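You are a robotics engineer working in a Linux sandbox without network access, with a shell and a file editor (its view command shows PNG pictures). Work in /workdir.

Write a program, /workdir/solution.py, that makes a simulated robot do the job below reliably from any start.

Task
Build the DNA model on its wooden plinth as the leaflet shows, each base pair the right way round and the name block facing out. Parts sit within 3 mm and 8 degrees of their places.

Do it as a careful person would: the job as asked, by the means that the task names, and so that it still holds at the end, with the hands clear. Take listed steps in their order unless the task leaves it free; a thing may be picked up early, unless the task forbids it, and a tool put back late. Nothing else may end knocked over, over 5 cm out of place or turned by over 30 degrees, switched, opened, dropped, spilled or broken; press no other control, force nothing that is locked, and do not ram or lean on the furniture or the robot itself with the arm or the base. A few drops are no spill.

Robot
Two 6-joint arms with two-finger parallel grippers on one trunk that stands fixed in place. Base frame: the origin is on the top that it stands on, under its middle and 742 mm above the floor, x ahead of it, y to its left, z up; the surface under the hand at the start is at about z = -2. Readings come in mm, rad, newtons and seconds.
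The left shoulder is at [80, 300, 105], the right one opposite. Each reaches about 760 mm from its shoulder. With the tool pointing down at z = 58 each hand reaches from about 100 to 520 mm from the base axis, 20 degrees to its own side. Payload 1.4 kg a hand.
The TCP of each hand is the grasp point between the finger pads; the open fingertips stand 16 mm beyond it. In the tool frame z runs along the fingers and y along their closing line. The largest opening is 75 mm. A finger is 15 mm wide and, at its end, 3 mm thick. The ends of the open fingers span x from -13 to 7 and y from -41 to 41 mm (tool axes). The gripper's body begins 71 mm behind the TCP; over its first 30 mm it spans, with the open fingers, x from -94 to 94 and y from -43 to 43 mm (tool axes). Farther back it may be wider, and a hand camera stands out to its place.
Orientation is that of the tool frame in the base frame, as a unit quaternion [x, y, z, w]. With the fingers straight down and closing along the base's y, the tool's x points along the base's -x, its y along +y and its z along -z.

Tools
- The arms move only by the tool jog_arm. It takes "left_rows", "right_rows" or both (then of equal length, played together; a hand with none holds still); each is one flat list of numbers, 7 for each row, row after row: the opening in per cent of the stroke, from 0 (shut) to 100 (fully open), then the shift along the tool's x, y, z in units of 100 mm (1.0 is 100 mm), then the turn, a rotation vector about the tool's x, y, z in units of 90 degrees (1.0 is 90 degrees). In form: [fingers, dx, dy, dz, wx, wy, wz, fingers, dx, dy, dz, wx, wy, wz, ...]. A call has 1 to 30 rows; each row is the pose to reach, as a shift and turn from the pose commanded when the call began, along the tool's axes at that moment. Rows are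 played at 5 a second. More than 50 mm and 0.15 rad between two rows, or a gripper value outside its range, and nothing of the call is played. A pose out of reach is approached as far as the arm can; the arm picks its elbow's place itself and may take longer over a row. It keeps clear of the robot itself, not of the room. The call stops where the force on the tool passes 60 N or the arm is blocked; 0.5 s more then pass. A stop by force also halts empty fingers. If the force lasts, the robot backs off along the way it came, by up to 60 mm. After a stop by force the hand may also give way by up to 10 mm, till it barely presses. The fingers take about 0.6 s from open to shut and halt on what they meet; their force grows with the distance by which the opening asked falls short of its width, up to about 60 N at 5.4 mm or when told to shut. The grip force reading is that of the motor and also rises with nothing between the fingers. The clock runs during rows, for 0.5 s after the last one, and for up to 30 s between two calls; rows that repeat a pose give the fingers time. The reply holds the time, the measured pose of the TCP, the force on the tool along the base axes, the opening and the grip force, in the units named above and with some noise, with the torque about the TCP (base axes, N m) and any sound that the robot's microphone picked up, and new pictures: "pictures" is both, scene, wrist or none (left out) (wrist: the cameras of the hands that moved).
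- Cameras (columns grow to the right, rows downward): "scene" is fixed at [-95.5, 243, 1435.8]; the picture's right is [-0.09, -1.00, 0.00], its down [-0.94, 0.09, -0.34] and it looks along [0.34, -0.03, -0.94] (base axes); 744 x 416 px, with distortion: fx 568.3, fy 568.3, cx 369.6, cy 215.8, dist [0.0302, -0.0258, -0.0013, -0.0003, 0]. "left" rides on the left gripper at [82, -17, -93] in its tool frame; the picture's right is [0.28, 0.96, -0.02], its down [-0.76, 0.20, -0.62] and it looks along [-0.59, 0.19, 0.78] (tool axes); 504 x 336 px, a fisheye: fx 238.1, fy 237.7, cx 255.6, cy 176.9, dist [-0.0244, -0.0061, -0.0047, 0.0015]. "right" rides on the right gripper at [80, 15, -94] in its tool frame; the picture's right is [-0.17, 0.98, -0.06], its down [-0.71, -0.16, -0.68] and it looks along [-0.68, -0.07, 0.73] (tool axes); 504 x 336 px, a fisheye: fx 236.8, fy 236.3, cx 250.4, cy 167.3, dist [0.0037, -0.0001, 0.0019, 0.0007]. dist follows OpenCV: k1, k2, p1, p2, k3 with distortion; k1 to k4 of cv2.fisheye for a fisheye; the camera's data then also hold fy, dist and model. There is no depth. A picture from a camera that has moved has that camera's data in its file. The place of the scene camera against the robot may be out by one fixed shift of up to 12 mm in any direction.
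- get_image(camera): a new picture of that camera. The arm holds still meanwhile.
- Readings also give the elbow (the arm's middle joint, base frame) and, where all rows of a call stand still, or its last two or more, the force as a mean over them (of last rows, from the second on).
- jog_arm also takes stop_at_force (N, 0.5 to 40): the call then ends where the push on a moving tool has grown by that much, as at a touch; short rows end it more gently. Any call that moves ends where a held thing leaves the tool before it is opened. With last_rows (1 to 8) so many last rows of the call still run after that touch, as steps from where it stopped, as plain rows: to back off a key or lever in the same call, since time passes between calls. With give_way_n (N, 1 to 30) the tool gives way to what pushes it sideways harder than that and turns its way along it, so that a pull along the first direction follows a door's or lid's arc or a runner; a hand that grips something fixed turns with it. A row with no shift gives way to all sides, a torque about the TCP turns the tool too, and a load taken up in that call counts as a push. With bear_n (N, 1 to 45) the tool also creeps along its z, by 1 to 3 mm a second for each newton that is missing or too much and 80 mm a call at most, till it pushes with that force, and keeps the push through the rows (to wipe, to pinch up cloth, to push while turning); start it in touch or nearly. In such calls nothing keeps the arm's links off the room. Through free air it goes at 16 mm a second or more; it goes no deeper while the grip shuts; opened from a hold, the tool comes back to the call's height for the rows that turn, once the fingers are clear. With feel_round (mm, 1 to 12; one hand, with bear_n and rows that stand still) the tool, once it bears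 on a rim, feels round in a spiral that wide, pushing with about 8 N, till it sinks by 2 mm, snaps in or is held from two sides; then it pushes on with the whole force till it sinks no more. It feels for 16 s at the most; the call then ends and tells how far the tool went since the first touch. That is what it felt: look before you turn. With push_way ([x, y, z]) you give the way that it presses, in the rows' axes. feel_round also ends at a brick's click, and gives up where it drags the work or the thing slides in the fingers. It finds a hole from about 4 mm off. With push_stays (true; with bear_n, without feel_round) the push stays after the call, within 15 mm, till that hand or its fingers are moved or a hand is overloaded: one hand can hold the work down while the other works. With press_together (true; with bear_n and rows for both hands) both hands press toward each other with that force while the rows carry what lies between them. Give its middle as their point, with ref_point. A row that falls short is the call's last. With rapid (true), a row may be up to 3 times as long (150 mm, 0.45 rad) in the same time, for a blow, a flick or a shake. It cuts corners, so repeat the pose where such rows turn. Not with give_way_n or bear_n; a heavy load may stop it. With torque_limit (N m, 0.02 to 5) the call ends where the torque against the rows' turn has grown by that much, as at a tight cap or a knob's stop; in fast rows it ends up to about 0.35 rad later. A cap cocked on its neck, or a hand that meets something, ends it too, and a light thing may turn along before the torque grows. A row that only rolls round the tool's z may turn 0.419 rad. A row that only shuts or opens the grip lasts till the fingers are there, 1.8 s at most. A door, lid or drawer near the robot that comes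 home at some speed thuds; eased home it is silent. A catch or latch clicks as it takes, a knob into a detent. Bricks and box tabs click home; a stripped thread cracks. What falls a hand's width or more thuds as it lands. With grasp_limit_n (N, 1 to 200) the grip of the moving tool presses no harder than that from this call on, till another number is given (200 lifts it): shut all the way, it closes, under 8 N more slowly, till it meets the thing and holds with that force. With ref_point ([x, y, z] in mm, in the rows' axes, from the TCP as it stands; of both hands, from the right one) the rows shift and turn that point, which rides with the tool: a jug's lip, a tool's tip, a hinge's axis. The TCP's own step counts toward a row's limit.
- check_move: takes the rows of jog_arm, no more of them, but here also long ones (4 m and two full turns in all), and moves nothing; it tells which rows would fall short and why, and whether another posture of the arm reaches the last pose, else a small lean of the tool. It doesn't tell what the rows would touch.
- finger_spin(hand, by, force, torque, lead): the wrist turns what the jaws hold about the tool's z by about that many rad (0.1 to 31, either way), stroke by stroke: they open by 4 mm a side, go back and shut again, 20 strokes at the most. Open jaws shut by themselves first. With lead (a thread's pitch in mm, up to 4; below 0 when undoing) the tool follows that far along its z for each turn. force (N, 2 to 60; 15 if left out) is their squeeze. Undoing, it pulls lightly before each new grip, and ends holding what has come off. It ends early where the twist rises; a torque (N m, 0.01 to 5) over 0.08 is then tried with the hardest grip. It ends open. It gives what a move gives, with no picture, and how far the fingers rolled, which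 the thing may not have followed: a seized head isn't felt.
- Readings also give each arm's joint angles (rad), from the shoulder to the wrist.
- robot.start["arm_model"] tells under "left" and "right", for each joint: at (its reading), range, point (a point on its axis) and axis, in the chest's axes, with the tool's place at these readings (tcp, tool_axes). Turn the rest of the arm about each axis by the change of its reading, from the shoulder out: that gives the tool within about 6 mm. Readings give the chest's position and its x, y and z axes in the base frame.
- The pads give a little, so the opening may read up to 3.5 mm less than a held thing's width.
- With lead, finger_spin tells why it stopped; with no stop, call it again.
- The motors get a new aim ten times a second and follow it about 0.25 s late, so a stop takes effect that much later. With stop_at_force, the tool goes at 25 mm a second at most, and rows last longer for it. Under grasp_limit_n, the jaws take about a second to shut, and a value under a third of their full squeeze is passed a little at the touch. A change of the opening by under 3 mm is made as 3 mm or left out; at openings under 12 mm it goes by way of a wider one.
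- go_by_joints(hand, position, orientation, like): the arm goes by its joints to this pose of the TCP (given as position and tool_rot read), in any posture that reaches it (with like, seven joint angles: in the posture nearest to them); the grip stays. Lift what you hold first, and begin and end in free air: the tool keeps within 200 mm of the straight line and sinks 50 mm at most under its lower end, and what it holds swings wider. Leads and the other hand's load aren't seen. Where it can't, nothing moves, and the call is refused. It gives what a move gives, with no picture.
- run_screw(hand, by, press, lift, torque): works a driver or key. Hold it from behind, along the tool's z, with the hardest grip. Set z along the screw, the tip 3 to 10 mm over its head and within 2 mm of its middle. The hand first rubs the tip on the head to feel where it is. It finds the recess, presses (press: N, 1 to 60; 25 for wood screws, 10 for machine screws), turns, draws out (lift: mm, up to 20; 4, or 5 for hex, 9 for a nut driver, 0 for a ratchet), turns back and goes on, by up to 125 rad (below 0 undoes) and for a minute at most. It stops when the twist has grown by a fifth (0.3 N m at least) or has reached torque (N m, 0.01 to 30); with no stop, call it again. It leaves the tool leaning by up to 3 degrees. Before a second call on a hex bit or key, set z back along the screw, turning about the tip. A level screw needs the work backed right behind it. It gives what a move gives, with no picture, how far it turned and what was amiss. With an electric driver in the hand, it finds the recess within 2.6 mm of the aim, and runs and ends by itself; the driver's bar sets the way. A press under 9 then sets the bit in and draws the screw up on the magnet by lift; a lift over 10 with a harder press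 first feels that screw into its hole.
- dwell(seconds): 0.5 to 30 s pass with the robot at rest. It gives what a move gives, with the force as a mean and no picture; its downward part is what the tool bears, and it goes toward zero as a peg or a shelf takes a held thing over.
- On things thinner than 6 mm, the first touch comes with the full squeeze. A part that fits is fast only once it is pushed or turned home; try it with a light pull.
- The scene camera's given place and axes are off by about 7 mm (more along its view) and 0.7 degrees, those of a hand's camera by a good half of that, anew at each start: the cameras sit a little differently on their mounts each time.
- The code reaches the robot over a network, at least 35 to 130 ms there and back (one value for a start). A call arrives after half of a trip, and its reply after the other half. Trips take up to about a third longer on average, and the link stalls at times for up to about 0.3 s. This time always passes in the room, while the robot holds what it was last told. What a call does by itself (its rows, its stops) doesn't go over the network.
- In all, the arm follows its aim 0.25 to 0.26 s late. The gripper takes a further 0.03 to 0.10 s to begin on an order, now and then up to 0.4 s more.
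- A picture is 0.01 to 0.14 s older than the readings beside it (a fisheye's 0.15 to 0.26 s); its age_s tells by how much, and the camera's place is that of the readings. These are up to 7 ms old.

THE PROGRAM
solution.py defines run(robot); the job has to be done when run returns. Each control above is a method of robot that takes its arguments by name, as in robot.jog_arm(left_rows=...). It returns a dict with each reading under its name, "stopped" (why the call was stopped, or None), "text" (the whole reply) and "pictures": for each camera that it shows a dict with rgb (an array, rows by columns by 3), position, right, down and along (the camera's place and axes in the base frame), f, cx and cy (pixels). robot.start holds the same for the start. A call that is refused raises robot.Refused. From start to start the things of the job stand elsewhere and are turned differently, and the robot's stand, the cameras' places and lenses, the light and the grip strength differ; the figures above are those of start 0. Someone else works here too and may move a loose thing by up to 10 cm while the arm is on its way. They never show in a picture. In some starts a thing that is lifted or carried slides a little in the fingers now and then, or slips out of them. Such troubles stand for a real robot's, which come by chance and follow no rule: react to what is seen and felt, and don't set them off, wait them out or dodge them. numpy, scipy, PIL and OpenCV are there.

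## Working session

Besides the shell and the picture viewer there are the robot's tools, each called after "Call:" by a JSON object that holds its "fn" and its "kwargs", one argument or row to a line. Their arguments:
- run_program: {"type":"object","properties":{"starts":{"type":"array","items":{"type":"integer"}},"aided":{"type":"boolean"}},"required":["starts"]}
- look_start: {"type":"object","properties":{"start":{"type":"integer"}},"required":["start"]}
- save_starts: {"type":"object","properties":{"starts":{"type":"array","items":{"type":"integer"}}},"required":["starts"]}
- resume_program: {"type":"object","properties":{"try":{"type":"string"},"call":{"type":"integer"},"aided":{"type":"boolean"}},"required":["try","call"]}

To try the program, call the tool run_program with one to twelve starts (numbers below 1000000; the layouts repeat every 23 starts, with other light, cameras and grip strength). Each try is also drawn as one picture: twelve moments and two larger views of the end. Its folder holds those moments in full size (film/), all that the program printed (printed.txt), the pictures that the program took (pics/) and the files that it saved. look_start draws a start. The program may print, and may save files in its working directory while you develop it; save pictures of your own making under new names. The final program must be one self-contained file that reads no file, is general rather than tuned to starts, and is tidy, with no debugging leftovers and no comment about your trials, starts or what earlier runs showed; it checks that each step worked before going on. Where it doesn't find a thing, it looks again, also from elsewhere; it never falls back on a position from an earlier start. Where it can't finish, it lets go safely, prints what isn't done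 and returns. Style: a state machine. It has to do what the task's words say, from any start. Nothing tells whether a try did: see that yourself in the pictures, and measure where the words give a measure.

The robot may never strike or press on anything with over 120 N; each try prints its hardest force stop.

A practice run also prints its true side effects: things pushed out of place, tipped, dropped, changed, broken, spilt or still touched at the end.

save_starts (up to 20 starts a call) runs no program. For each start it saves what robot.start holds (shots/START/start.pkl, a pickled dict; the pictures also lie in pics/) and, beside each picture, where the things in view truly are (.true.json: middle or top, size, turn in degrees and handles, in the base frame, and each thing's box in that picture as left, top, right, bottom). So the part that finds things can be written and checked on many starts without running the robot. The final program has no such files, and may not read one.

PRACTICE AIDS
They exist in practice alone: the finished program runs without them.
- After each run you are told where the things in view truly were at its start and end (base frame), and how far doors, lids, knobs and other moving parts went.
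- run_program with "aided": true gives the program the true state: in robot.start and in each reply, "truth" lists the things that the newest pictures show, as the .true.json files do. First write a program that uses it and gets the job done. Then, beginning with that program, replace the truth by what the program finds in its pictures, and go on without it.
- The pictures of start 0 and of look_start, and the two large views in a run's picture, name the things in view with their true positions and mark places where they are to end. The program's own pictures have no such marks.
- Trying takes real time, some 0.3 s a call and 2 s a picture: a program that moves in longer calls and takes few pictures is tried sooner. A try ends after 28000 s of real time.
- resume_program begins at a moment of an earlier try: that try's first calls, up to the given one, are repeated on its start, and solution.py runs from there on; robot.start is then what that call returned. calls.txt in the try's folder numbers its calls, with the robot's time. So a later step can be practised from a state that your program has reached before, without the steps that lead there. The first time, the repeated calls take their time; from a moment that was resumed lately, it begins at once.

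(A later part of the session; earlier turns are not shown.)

View /workdir/view/a.png

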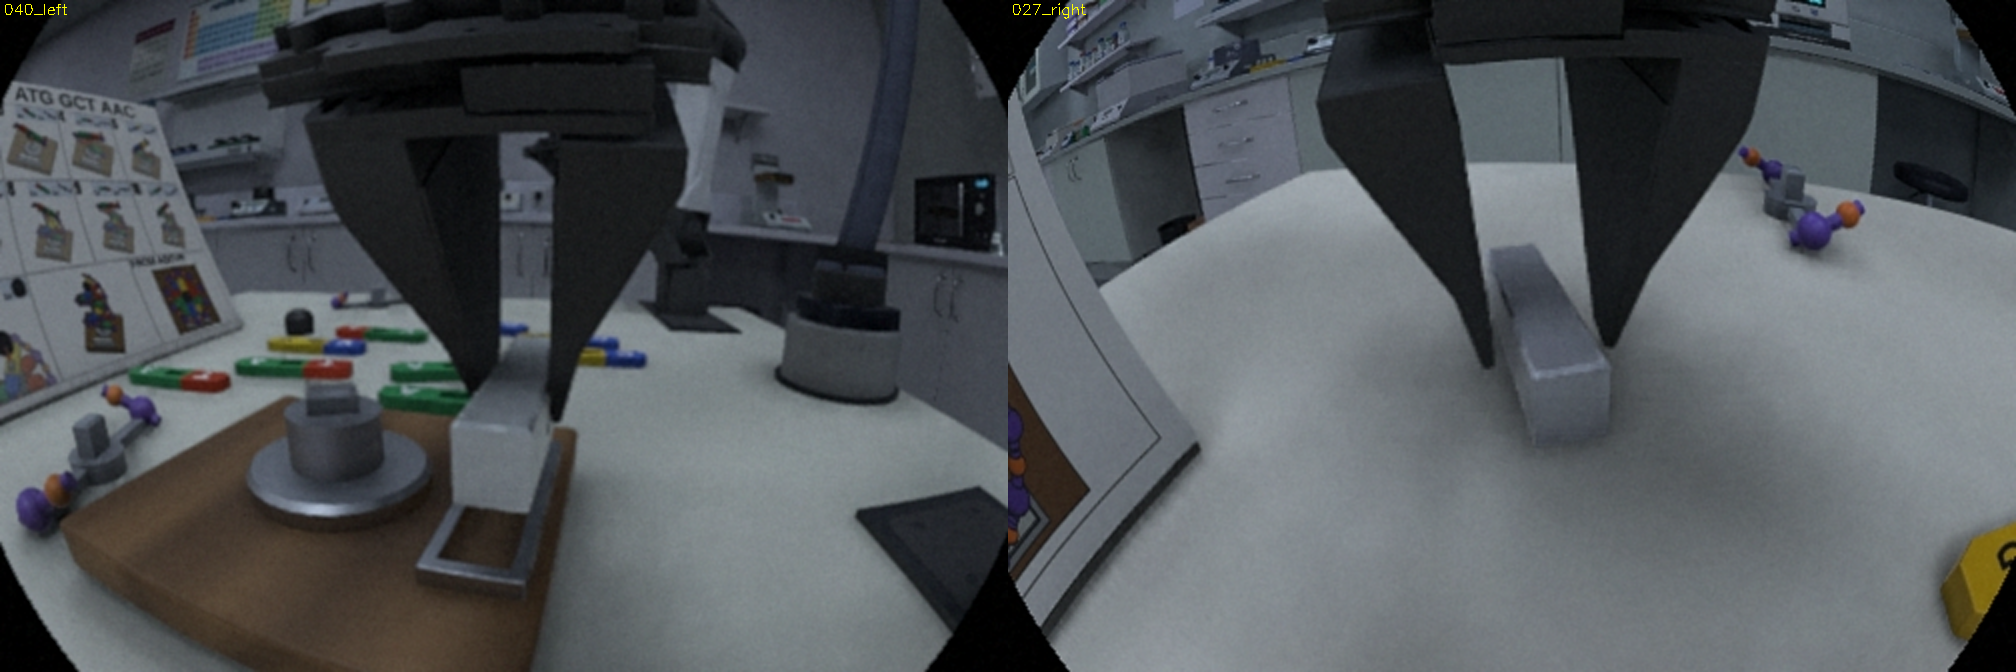

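```bash
cd /workdir && wc -l src/*.py dev/*.py
```

```text
    90 src/a_geometry.py
   154 src/b_solids.py
   103 src/c_kit.py
   221 src/d_view.py
    84 src/f_kinematics.py
    90 src/g_arm.py
   256 src/h_world.py
   196 src/i_look.py
   104 src/j_leaflet.py
   136 src/k_room.py
   158 src/l_plan.py
   135 src/m_skills.py
   323 src/n_machine.py
    10 dev/blk.py
    81 dev/cad.py
    37 dev/dry.py
    14 dev/fitarm.py
    35 dev/fitarm2.py
    47 dev/fitfinger.py
    70 dev/fitkit.py
    65 dev/fitkit2.py
    13 dev/grab.py
    50 dev/kin.py
    27 dev/lib.py
    14 dev/logs.py
    13 dev/mont.py
    22 dev/p1.py
    31 dev/p2.py
    11 dev/p3.py
    12 dev/p4.py
    76 dev/p5.py
    11 dev/p6.py
    11 dev/pic.py
    50 dev/probe_head.py
    19 dev/reach.py
    51 dev/rec.py
    43 dev/replay.py
    17 dev/show.py
    24 dev/surv.py
    15 dev/t.py
    19 dev/truths.py
  2938 total
```

```bash
cd /workdir && cat src/a_geometry.py src/b_solids.py src/c_kit.py
```

```text
import copy
import functools
import itertools

import cv2
import numpy as np
from scipy.ndimage import map_coordinates
from scipy.spatial import ConvexHull
from scipy.spatial.distance import cdist
from scipy.spatial.transform import Rotation

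# ---------------------------------------------------------------------------
# Geometry (mm and rad; a pose is a 4 x 4 matrix)
# ---------------------------------------------------------------------------

DEG = np.pi / 180
UP = np.array([0.0, 0.0, 1.0])


def unit(v):
    return v / np.maximum(np.linalg.norm(v, axis=-1, keepdims=True), 1e-12)


def wrap(angle, period=2 * np.pi):
    return (angle + period / 2) % period - period / 2


def rotation(vector):
    return cv2.Rodrigues(np.asarray(vector, float))[0]


def rotation_vector(R):
    sine = 0.5 * np.array([R[2, 1] - R[1, 2], R[0, 2] - R[2, 0], R[1, 0] - R[0, 1]])
    size, cosine = np.sqrt(sine @ sine), (R[0, 0] + R[1, 1] + R[2, 2] - 1) / 2
    if cosine < -0.99:
        return cv2.Rodrigues(np.ascontiguousarray(R[:3, :3]))[0].ravel()
    return sine * (np.arctan2(size, cosine) / size if size > 1e-12 else 1.0)


def pose(R=None, p=(0.0, 0.0, 0.0)):
    T = np.eye(4)
    if R is not None:
        T[:3, :3] = R[:3, :3]
    T[:3, 3] = p
    return T


def shift(x=0.0, y=0.0, z=0.0):
    return pose(p=(x, y, z))


def turn(x=0.0, y=0.0, z=0.0):
    return pose(rotation((x, y, z)))


def inverse(T):
    return pose(T[:3, :3].T, -T[:3, :3].T @ T[:3, 3])


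def apply(T, points):
    """Points moved by a pose; with an array of poses, all points by each of them."""
    return (np.asarray(points) @ T[..., :3, :3].swapaxes(-1, -2)
            + (T[:3, 3] if T.ndim == 2 else T[..., None, :3, 3]))


def from_twist(twist):
    return pose(rotation(twist[3:6]), twist[:3])


def to_twist(T):
    return np.concatenate([T[:3, 3], rotation_vector(T)])


def adjoint(T):
    """Carries a twist from a frame into the frame in which that one has the pose T."""
    A = np.zeros((6, 6))
    A[:3, :3] = A[3:, 3:] = T[:3, :3]
    x, y, z = T[:3, 3]
    A[:3, 3:] = np.array([(0, -z, y), (z, 0, -x), (-y, x, 0)]) @ T[:3, :3]
    return A


def yaw_of(T):
    return np.arctan2(T[1, 0], T[0, 0])


def tilt_of(T):
    return np.arccos(np.clip(T[2, 2], -1.0, 1.0))


# ---------------------------------------------------------------------------
# Solid models
# ---------------------------------------------------------------------------

(UNKNOWN, TABLE, FINGER, GREY, PURPLE, ORANGE, GREEN, RED, YELLOW, BLUE, WOOD, STEEL, WHITE,
 BLACK) = range(14)

# How each material looks from above, as a share of the table's white.
PAINT = np.array([
    (0.5, 0.5, 0.5), (0.92, 0.92, 0.92), (0.22, 0.23, 0.22), (0.48, 0.52, 0.57),
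    (0.42, 0.27, 0.72), (0.95, 0.42, 0.22), (0.25, 0.60, 0.27), (0.88, 0.25, 0.27),
    (1.12, 0.92, 0.22), (0.18, 0.36, 0.82), (0.62, 0.45, 0.30), (0.62, 0.65, 0.72),
    (0.85, 0.87, 0.87), (0.18, 0.18, 0.19)])


def rectangle(x0, x1, y0, y1, z):
    return [(x0, y0, z), (x1, y0, z), (x1, y1, z), (x0, y1, z)]


def box(x0, x1, y0, y1, z0, z1):
    return np.array(rectangle(x0, x1, y0, y1, z0) + rectangle(x0, x1, y0, y1, z1), float)


def lathe(*rings, sides=20):
    """The corners of a solid of revolution, given as (radius, height) rings."""
    a = np.arange(sides) * 2 * np.pi / sides
    return np.vstack([np.c_[r * np.cos(a), r * np.sin(a), np.full(sides, z)] for r, z in rings])


def rod(start, end, radius):
    axis = np.subtract(end, start)
    side = unit(np.cross(axis, UP))
    frame = pose(np.c_[side, np.cross(unit(axis), side), unit(axis)], start)
    return apply(frame, lathe((radius, 0.0), (radius, np.linalg.norm(axis)), sides=10))


def peg(half_x, half_y, z0, z1, chamfer):
    x, y = half_x - chamfer, half_y - chamfer
    return np.vstack([box(-half_x, half_x, -half_y, half_y, z0, z1 - chamfer),
                      rectangle(-x, x, -y, y, z1)])


class Shape:
    """Convex solids (corners, material) and balls (centre, radius, material) in one frame."""

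    def __init__(self, solids, balls=(), spacing=1.5):
        self.material = np.array([s[1] for s in solids] + [b[2] for b in balls])
        self.solid_count = len(solids)
        hulls = [ConvexHull(s[0]) for s in solids]
        middles = [(h.min_bound + h.max_bound) / 2 for h in hulls]
        self.centres = np.array(middles + [b[0] for b in balls], float)
        self.radii = np.array([np.linalg.norm(h.points - m, axis=1).max()
                               for h, m in zip(hulls, middles)] + [b[1] for b in balls])
        faces = [np.unique(h.equations.round(6) + 0.0, axis=0) for h in hulls]
        most = max(len(f) for f in faces)
        self.planes = np.array([np.resize(f, (most, 4)) for f in faces])
        self.corners = np.vstack([h.points for h in hulls])
        self.corner_material = np.repeat(self.material[:len(hulls)], [len(h.points) for h in hulls])
        self.reach = max([np.linalg.norm(self.corners, axis=1).max()]
                         + [np.linalg.norm(b[0]) + b[1] for b in balls])
        self._sample_edges(hulls, spacing)
        self._sample_inside()

    def _sample_inside(self):
        spots = [self.corners] + [self.centres[self.solid_count:] + way * self.radii[self.solid_count:, None]
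                                  for way in (-1, 1)]
        self.low, self.high = np.vstack(spots).min(0), np.vstack(spots).max(0)
        spots = np.random.default_rng(0).uniform(self.low, self.high, (600, 3))
        eye = UP * 20 * self.reach
        rays = unit(spots - eye)
        ray, depth, solid, _ = self.cast(eye, rays)
        self.spots = (eye + rays[ray] * (depth[:, None] + 2.0))[:120]
        self.spot_materials = self.material[solid][:120]

    def _sample_edges(self, hulls, spacing):
        rows, first = [], 0
        for number, hull in enumerate(hulls):
            for face, corner in itertools.product(range(len(hull.simplices)), range(3)):
                other = hull.neighbors[face, corner]
                a, b = hull.equations[face, :3], hull.equations[other, :3]
                if other < face or a @ b > 0.9999:
                    continue
                i, j = np.delete(hull.simplices[face], corner)
                count = max(1, int(np.linalg.norm(hull.points[i] - hull.points[j]) / spacing))
                rows += [(first + i, first + j, number, (k + 0.5) / count, *a, *b)
                         for k in range(count)]
            first += len(hull.points)
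        rows = np.array(rows)
        self.edge_ends, self.edge_solid = rows[:, :2].astype(int), rows[:, 2].astype(int)
        self.edge_share, self.face_a, self.face_b = rows[:, 3:4], rows[:, 4:7], rows[:, 7:10]
        start, end = self.corners[self.edge_ends.T]
        self.edge_points = start + (end - start) * self.edge_share
        self.edge_ways = unit(end - start)
        self.edge_sharp = (self.face_a * self.face_b).sum(1) < 0.5

    @functools.cache
    def beads(self, spacing):
        """Balls (x, y, z, radius) along the shape's edges, that stand for it in tests for room."""
        points = np.vstack([self.corners[self.corner_material != UNKNOWN],
                            self.edge_points[self.material[self.edge_solid] != UNKNOWN]])
        points = points[np.unique(np.floor(points / spacing), axis=0, return_index=True)[1]]
        return np.vstack([np.pad(points, ((0, 0), (0, 1))), np.c_[self.centres, self.radii][self.solid_count:]])

    def contour(self, eye):
        """Points, directions and solids of the edges that may show from the eye."""
        sight = self.edge_points - eye
        a, b = (sight * self.face_a).sum(1) < 0, (sight * self.face_b).sum(1) < 0
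        shown = np.flatnonzero((a ^ b) | (a & b & self.edge_sharp))
        points, ways = [self.edge_points[shown]], [self.edge_ways[shown]]
        solids = [self.edge_solid[shown]]
        angles = np.arange(24)[:, None] * np.pi / 12
        for k in range(self.solid_count, len(self.radii)):
            axis, radius = self.centres[k] - eye, self.radii[k]
            ratio = radius / np.linalg.norm(axis)
            u = unit(np.cross(axis, (0.3, 0.5, 0.1)))
            v = np.cross(unit(axis), u)
            ring = np.sqrt(max(1 - ratio ** 2, 0.0)) * (np.cos(angles) * u + np.sin(angles) * v)
            points.append(self.centres[k] + radius * (ring - ratio * unit(axis)))
            ways.append(np.cos(angles) * v - np.sin(angles) * u)
            solids.append(np.full(len(angles), k))
        return np.vstack(points), np.vstack(ways), np.concatenate(solids)

    def cast(self, eye, rays):
        """For the rays that hit: their numbers, the depth, the solid and its normal there."""
        offset = self.centres - eye
        along = rays @ offset.T
        room = self.radii ** 2 - (offset ** 2).sum(1) + along ** 2
        ray, solid = np.nonzero((room > 0) & (along > -self.radii))
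        depth = along[ray, solid] - np.sqrt(room[ray, solid])
        normal = (rays[ray] * depth[:, None] - offset[solid]) / self.radii[solid, None]
        flat = np.flatnonzero(solid < self.solid_count)
        if len(flat):
            faces = self.planes[solid[flat], :, :3]
            slope = np.einsum("mpj,mj->mp", faces, rays[ray[flat]]) + 1e-12
            meet = -(self.planes[..., :3] @ eye + self.planes[..., 3])[solid[flat]] / slope
            entries = np.where(slope < 0, meet, -np.inf)
            face, rows = entries.argmax(1), np.arange(len(flat))
            entry, leave = entries[rows, face], np.where(slope > 0, meet, np.inf).min(1)
            depth[flat] = np.where(entry < leave, entry, -1.0)
            normal[flat] = faces[rows, face]
        order = np.flatnonzero(depth > 0)
        order = order[np.argsort(depth[order])]
        nearest = order[np.unique(ray[order], return_index=True)[1]]
        return ray[nearest], depth[nearest], solid[nearest], normal[nearest]

    def distance(self, points):
        """How far each point lies outside the shape, at the least."""
        far = np.linalg.norm(points[:, None] - self.centres, axis=2) - self.radii
        planes = (points @ self.planes[..., :3].reshape(-1, 3).T + self.planes[..., 3].ravel())
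        planes = planes.reshape(len(points), *self.planes.shape[:2]).max(2)
        far[:, :self.solid_count] = np.maximum(far[:, :self.solid_count], planes)
        return far.min(1)


# ---------------------------------------------------------------------------
# The kit at its nominal size, and the gripper
# ---------------------------------------------------------------------------

# The leaflet's strand from the plinth up, and where its first base points on the plinth.
STRAND = "ATGGCTAAC"
FIRST_TURN, TWIST, RISE = -20 * DEG, 36 * DEG, 18.85
HUB_HEIGHT, PAIR_HEIGHT, PEG_TOP = 9.7, 8.1, 25.8
PLINTH_TOP, PLINTH_HUB, FRAME_Y = 21.2, 46.2, -53.0


def rung_shape():
    solids = [(lathe((15, 0), (15, HUB_HEIGHT)), GREY), (peg(8, 5, HUB_HEIGHT, PEG_TOP, 1.9), GREY)]
    balls = []
    sugar, phosphate = (55, 0, 9.5), (52.6, 16.05, 18.45)
    backbone = [(54.15, -9.95, 3.9), sugar, phosphate, (50.1, 22.8, 22.2)]
    for T in (turn(), turn(z=np.pi)):
        solids.append((apply(T, box(12, 55, -3.9, 3.9, 2.0, 7.7)), GREY))
        solids += [(apply(T, rod(a, b, 3.5)), PURPLE) for a, b in zip(backbone, backbone[1:])]
        balls += [(apply(T, sugar), 8.1, PURPLE), (apply(T, phosphate), 5.65, ORANGE)]
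    return Shape(solids, balls)


def pair_shape(long_colour, short_colour):
    def end(x):
        outline = ((abs(x), 10.8), (37, 10.8), (43.75, 5.8))
        return np.vstack([box(a, a, -b, b, 0, PAIR_HEIGHT) for a, b in outline]) * (np.sign(x), 1, 1)

    walls = ((-8.3, 8.3, 5.4, 10.8), (-8.3, 8.3, -10.8, -5.4), (-12, -8.3, -10.8, 10.8))
    return Shape([(end(8.3), long_colour), (end(-12), short_colour)]
                 + [(box(*wall, 0, PAIR_HEIGHT), long_colour) for wall in walls])


def plinth_shape():
    slab = np.vstack([peg(69.6, 69.6, 4.5, PLINTH_TOP, 2.2), rectangle(-65, 65, -65, 65, 0)])
    frame = ((-39.6, 39.6, 8.7, 12.3), (-39.6, 39.6, -12.3, -8.7), (36, 39.6, -8.7, 8.7),
             (-39.6, -36, -8.7, 8.7))
    return Shape([(slab, WOOD), (lathe((29.1, PLINTH_TOP), (29.1, 26.6), (15.3, 29.1), sides=32), STEEL),
                  (lathe((15.3, 29.1), (15.3, PLINTH_HUB)), STEEL),
                  (apply(turn(z=FIRST_TURN - TWIST), peg(8, 5, PLINTH_HUB, 52.6, 1.6)), STEEL)]
                 + [(box(*wall, PLINTH_TOP, 26.6) + (0, FRAME_Y, 0), STEEL) for wall in frame])


def finger_shape(side):
    """A finger in the tool's axes with its pad at y = 0, and the gripper's body behind it."""
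    sections = [rectangle(-5.4, 6.3, 0, 2.7, 16), rectangle(-28.9, 5.7, 0.8, 7.6, -10.7),
                rectangle(-62.3, 7.1, 3.4, 23, -47.5)]
    solids = [(sections[0] + sections[1], FINGER), (sections[1] + sections[2], FINGER),
              (box(-64, 8, -1, 27, -75, -46), UNKNOWN), (box(-94, 8, -45, 28, -100, -59), UNKNOWN)]
    return Shape([(np.multiply(corners, (1, side, 1)), material) for corners, material in solids])


class Kind:
    """A sort of part.

    symmetry: the turn about its z after which it looks the same.
    patches: (material, middle, least and most area) of the colour patches that betray it.
    grips: for each turn of the jaws about its z, in degrees, its width between them.
    tip_height: how far the fingertips stay above its foot.
    """

    def __init__(self, name, shape, symmetry, patches, grips=None, tip_height=0.0):
        self.name, self.shape, self.symmetry, self.patches = name, shape, symmetry, patches
        self.grips, self.tip_height = grips, tip_height


def pair_kind(name, long_colour, short_colour):
    patches = [(long_colour, (17, 0, 6), 250, 2500), (short_colour, (-27, 0, 6), 150, 1500)]
    return Kind(name, pair_shape(long_colour, short_colour), 2 * np.pi, patches, {0: 21.6, 180: 21.6}, 1.7)


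RUNG = Kind("rung", rung_shape(), np.pi, [(PURPLE, (55, 0, 10), 70, 700)],
            {0: 10, 90: 16, 180: 10, 270: 16}, HUB_HEIGHT + 2.5)
PAIR_AT, PAIR_GC = pair_kind("A-T pair", GREEN, RED), pair_kind("G-C pair", YELLOW, BLUE)
PLINTH = Kind("plinth", plinth_shape(), 2 * np.pi, [(WOOD, (0, 0, 14), 4000, 30000)])
BLOCK = Kind("name block", Shape([(box(-34.9, 34.9, -8, 8, 0, 19.4), WHITE)]), np.pi, [],
             {0: 16, 180: 16}, 9.0)
CAP = Kind("cap", Shape([(lathe((14.6, 0), (14.6, 15.8), (11.9, 20.5), (6, 23.6)), BLACK)]), 1e-3,
           [(BLACK, (0, 0, 11), 350, 1300)], dict.fromkeys(range(0, 360, 45), 29.2), 4.0)
KINDS = (PLINTH, RUNG, PAIR_AT, PAIR_GC, CAP, BLOCK)
FINGERS = {side: finger_shape(side) for side in (1, -1)}


class Step:
    """One part to add: its place on the plinth, and from what height above that it is guided."""

    def __init__(self, name, kind, place, entry, under=None):
        self.name, self.kind, self.place, self.entry, self.under = name, kind, place, entry, under
        self.part = None


def leaflet_steps(strand):
    steps, rung = [Step("name block", BLOCK, shift(0, FRAME_Y, PLINTH_TOP), 5.5)], None
    place = shift(z=PLINTH_HUB) @ turn(z=FIRST_TURN)
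    for layer, base in enumerate(strand, 1):
        rung = Step("rung %d" % layer, RUNG, place, PEG_TOP - RISE, rung)
        way_round = turn(z=0 if base in "AG" else np.pi)
        steps += [rung, Step("base pair %d" % layer, PAIR_AT if base in "AT" else PAIR_GC,
                             place @ shift(z=HUB_HEIGHT) @ way_round, PEG_TOP - HUB_HEIGHT, rung)]
        place = place @ shift(z=RISE) @ turn(z=TWIST)
    return steps + [Step("cap", CAP, place, PEG_TOP - RISE, rung)]
```

```bash
cd /workdir && cat src/d_view.py
```

```text
# ---------------------------------------------------------------------------
# Pictures, and fitting the models' edges to them
# ---------------------------------------------------------------------------


class Picture:
    """One hand-camera picture with its fisheye lens, balanced on the table's white."""

    def __init__(self, data):
        self.focal = np.array([data["f"], data.get("fy", data["f"])])
        self.centre = np.array([data["cx"], data["cy"]])
        self.distortion = np.asarray(data["dist"], float)
        self.raw = np.asarray(data["rgb"], np.float32)
        self.size = np.array(self.raw.shape[1::-1])
        u, _, vt = np.linalg.svd(np.c_[data["right"], data["down"], data["along"]])
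        self.read_pose = pose(u @ vt, data["position"])
        self.rgb = None

    def _bent(self, angle):
        return angle * np.polyval(np.r_[self.distortion[::-1], 1.0], angle ** 2)

    def pixels(self, points):
        r = np.maximum(np.hypot(points[..., 0], points[..., 1]), 1e-9)
        stretch = self._bent(np.arctan2(r, points[..., 2]).clip(0, 1.5)) / r
        return points[..., :2] * stretch[..., None] * self.focal + self.centre

    def rays(self, pixels):
        flat = (np.asarray(pixels, float) - self.centre) / self.focal
        grid = np.linspace(0, 1.5, 400)
        angle = np.interp(np.linalg.norm(flat, axis=-1), self._bent(grid), grid)[..., None]
        return np.concatenate([unit(flat) * np.sin(angle), np.cos(angle)], axis=-1)

    def inside(self, pixels, margin=4):
        """Whether pixels lie within the frame and within the lens's round field."""
        framed = ((pixels >= margin) & (pixels <= self.size - 1 - margin)).all(-1)
        return framed & (np.linalg.norm(pixels - self.centre, axis=-1) < 0.49 * self.size[0] - margin)

    def sample(self, pixels):
        grid = pixels.astype(np.float32)
        return cv2.remap(self.rgb, grid[..., 0], grid[..., 1], cv2.INTER_CUBIC,
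                         borderMode=cv2.BORDER_REPLICATE)

    def balance(self, camera, white):
        """Takes the bright, colourless stretch of the near table as white, if it shows."""
        pixels = np.mgrid[0:self.size[0]:6, 0:self.size[1]:6].reshape(2, -1).T
        steep = (self.rays(pixels) @ camera[2, :3] < -0.45) & self.inside(pixels)
        colours = self.raw[pixels[steep, 1], pixels[steep, 0]]
        colours = colours[colours.min(1) > 0.62 * colours.max(1)]
        if len(colours) > 20:
            low, high = np.percentile(colours.sum(1), (72, 96))
            bright = colours[(colours.sum(1) >= low) & (colours.sum(1) <= high)]
            white = np.maximum(np.median(bright, axis=0), 20.0)
        self.rgb = self.raw / white.astype(np.float32)
        return white

    def colour_masks(self):
        """For each material, the pixels that could show it."""
        hue, saturation, value = cv2.split(
            cv2.cvtColor(cv2.GaussianBlur(self.rgb, (0, 0), 0.7), cv2.COLOR_RGB2HSV))
        coloured = (saturation > 0.3) & (saturation * value > 0.09)
        hues = {RED: (335, 372), ORANGE: (0, 34), WOOD: (4, 46), YELLOW: (32, 72), GREEN: (85, 170),
                BLUE: (200, 243), PURPLE: (240, 300)}
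        masks = {material: coloured & ((hue - low) % 360 < high - low)
                 for material, (low, high) in hues.items()}
        smooth = cv2.GaussianBlur(value, (0, 0), 1.0)
        around = cv2.morphologyEx(smooth, cv2.MORPH_CLOSE, np.ones((61, 61), np.uint8))
        masks[STEEL] = ~coloured
        masks[GREY] = ~coloured & (value > 0.2 * around) & (value < 0.75 * around)
        masks[TABLE] = ~coloured & (smooth > 0.7 * around) & (smooth > 0.5)
        masks[BLACK] = ~coloured & (value < 0.42 * around) & (around > 0.55)
        return masks


def trace(scene, rays):
    """What rays from the camera meet in a scene of (shape, pose in the camera, size) entries."""
    depth, entry = np.full(len(rays), np.inf), np.full(len(rays), -1)
    solid, material = np.full(len(rays), -1), np.full(len(rays), TABLE)
    normal = np.zeros((len(rays), 3))
    for number, (shape, T, size) in enumerate(scene):
        near = np.flatnonzero(T[:3, 3] @ T[:3, 3] - (rays @ T[:3, 3]) ** 2 < (shape.reach * size) ** 2)
        if not len(near):
            continue
        ray, far, which, facing = shape.cast(inverse(T)[:3, 3] / size, rays[near] @ T[:3, :3])
        nearer = far * size < depth[near[ray]]
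        ray = near[ray[nearer]]
        depth[ray], entry[ray], solid[ray] = far[nearer] * size, number, which[nearer]
        material[ray], normal[ray] = shape.material[which[nearer]], facing[nearer] @ T[:3, :3].T
    return depth, entry, solid, material, normal


class Outline:
    """The edge points of one scene entry that should show, and the colour step across each."""

    def __init__(self, picture, scene, number, up, least_step=0.2):
        shape, T, size = scene[number]
        points, ways, solids = shape.contour(inverse(T)[:3, 3] / size)
        seen = apply(T, points * size)
        pixels = picture.pixels(seen)
        framed = np.flatnonzero(picture.inside(pixels))
        cells = np.floor(pixels[framed] / 2.0) @ (1, 1000) + solids[framed] * 1e6
        keep = framed[np.unique(cells, return_index=True)[1]]
        points, seen, pixels, solids = points[keep], seen[keep], pixels[keep], solids[keep]
        across = unit(picture.pixels(seen + 0.1 * ways[keep] @ T[:3, :3].T) - pixels)[:, ::-1] * (1, -1)
        probes = pixels + np.array([0.0, -0.4, 0.4, -2.0, 2.0])[:, None, None] * across
        depth, entry, solid, material, normal = (
            a.reshape(5, len(points), *a.shape[1:])
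            for a in trace(scene, picture.rays(probes.reshape(-1, 2))))
        far = np.linalg.norm(seen, axis=1)
        shade = np.where(entry < 0, 1.0, 0.62 + 0.38 * np.clip(normal @ up, -0.3, 1.0))
        colour = PAINT[material] * shade[..., None]
        step, wide_step = colour[2] - colour[1], colour[4] - colour[3]
        # The name block may look lighter or darker than what is pale beside it.
        pale = (np.isin(material, (WHITE, TABLE, STEEL)).all(0) & (material == WHITE).any(0)
                & ((entry[1] != entry[2]) | (normal[1] != normal[2]).any(1)))
        step[pale] = wide_step[pale] = 0.35
        strength = np.linalg.norm(step, axis=1)
        good = ((depth[0] > far - 1.5) & (depth[1:3].min(0) > far - 8.0)
                & ((entry[1:3] == number) & (solid[1:3] == solids)).any(0)
                & (material != UNKNOWN).all(0) & (material[1:3] == material[3:5]).all(0)
                & (strength > least_step) & (np.linalg.norm(wide_step, axis=1) > least_step))
        self.points, self.across, self.step = points[good] * size, across[good], wide_step[good]
        self.either_way = pale[good]
        self.trust = np.where((material[1] == material[2]) & ~pale, 0.25, 1.0)[good]

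    def _probe(self):
        """Weights that turn a colour difference into a share of the expected step."""
        probe = self.step - 0.6 * self.step.mean(1, keepdims=True)
        return probe / (probe * self.step).sum(1, keepdims=True)

    def hunt(self, picture, T, covariance):
        """The twist, of many drawn from the covariance, that lays most points on their edges."""
        chance = np.random.default_rng(0)
        some = chance.permutation(len(self.points))[:80]
        points, across, probe = self.points[some], self.across[some], self._probe()[some]
        best = mean = np.zeros(6)
        for reach in (3.5, 3.0, 2.5, 2.0, 1.5):
            twists = np.vstack([best, chance.multivariate_normal(mean, covariance, 300)])
            turns = Rotation.from_rotvec(twists[:, 3:]).as_matrix()
            pixels = picture.pixels(apply(T, points @ turns.transpose(0, 2, 1) + twists[:, None, :3]))
            step = picture.sample(pixels + reach * across) - picture.sample(pixels - reach * across)
            step = (step * probe).sum(2)
            score = np.where(self.either_way[some], np.abs(step), step).clip(0, 0.6) @ self.trust[some]
            elite = twists[np.argsort(-score)[:20]]
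            best, mean, covariance = elite[0], elite[:8].mean(0), np.cov(elite.T) + 0.05 * covariance
        return best

    def search(self, picture, T, span):
        """Where each edge point shows within span pixels, and whether it was found at all."""
        pixels = picture.pixels(apply(T, self.points))
        offsets = np.arange(-span - 1.5, span + 1.51, 0.5)
        line = pixels[:, None] + offsets[:, None] * self.across[:, None]
        along = self.across[:, None, ::-1] * (0.8, -0.8)
        colours = (picture.sample(line - along) + picture.sample(line) + picture.sample(line + along)) / 3
        profile = np.einsum("nkc,nc->nk", colours, self._probe())
        slope = (profile[:, 4:] - profile[:, :-4] + profile[:, 3:-1] - profile[:, 1:-3]) / 3
        slope[self.either_way] = np.abs(slope[self.either_way])
        peak, before, after = slope[:, 1:-1], slope[:, :-2], slope[:, 2:]
        offsets = offsets[3:-3]
        score = np.minimum(peak, 0.4) * (1 - 0.5 * (offsets / (span + 0.5)) ** 2)
        score = np.where((peak >= before) & (peak > after), score, 0.0)
        rows, best = np.arange(len(pixels)), score.argmax(1)
        peak, before, after = peak[rows, best], before[rows, best], after[rows, best]
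        fine = 0.25 * (after - before) / np.maximum(2 * peak - before - after, 1e-6)
        found = (score[rows, best] > 0) & (peak > 0.09)
        return pixels + (offsets[best] + fine.clip(-0.5, 0.5))[:, None] * self.across, found

    def misfit(self, picture, T, targets):
        """Each point's distance from its edge in pixels, and its slope by a twist of the body."""
        seen = apply(T, self.points)
        nudged = picture.pixels(seen + 0.01 * np.vstack([np.zeros(3), T[:3, :3].T])[:, None])
        off = ((nudged - targets) * self.across).sum(2)
        slope = (off[1:] - off[0]).T / 0.01
        return off[0], np.hstack([slope, np.cross(self.points, slope)])


class Fit:
    """A body's pose in the camera, fitted to the picture from a guess with a known covariance."""

    EDGE_NOISE = 0.35
    FEWEST_POINTS = 14

    def __init__(self, picture, scene, number, up, covariance, hunt=False):
        scene = list(scene)
        shape, guess, self.size = scene[number]
        self.pose, self.quality, self.count = guess, 0.0, 0
        stiffness = np.linalg.inv(covariance)
        for spans in ((), (3, 2), (2,)) if hunt else ((4, 3, 2), (2,)):
            scene[number] = (shape, self.pose, self.size)
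            self.outline = outline = Outline(picture, scene, number, up)
            if len(outline.points) < self.FEWEST_POINTS:
                return
            if not spans:
                self.pose = guess @ from_twist(outline.hunt(picture, guess, covariance))
            for span in spans:
                targets, found = outline.search(picture, self.pose, span)
                for width in (0.6 * span, 0.3 * span):
                    off, slope = outline.misfit(picture, self.pose, targets)
                    weight = found * outline.trust / (1 + (off / width) ** 2) ** 2 / width ** 2
                    drift = to_twist(inverse(guess) @ self.pose)
                    twist = np.linalg.solve((slope.T * weight) @ slope + stiffness,
                                            -(slope.T * weight) @ off - stiffness @ drift)
                    self.pose = self.pose @ from_twist(twist)
        off, slope = outline.misfit(picture, self.pose, targets)
        weight = found * outline.trust / (1 + (off / 0.6) ** 2) ** 2
        # Neighbouring points share their errors, so many of them count for only a few.
        weight /= self.EDGE_NOISE ** 2 * max(1.0, weight.sum() / 25)
        self.information, self.pull = (slope.T * weight) @ slope, -(slope.T * weight) @ off
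        self.covariance = np.linalg.inv(self.information + stiffness)
        self.matched = found & (np.abs(off) < 0.9)
        self.count = len(off)
        self.quality = self.matched @ outline.trust / outline.trust.sum()

    def turned(self, yaw):
        """The same fit for a body that looks alike after this turn about its z."""
        twin, change = copy.copy(self), adjoint(turn(z=yaw))
        twin.pose, twin.pull = self.pose @ turn(z=yaw), change.T @ self.pull
        twin.information = change.T @ self.information @ change
        twin.covariance = change.T @ self.covariance @ change
        return twin
```

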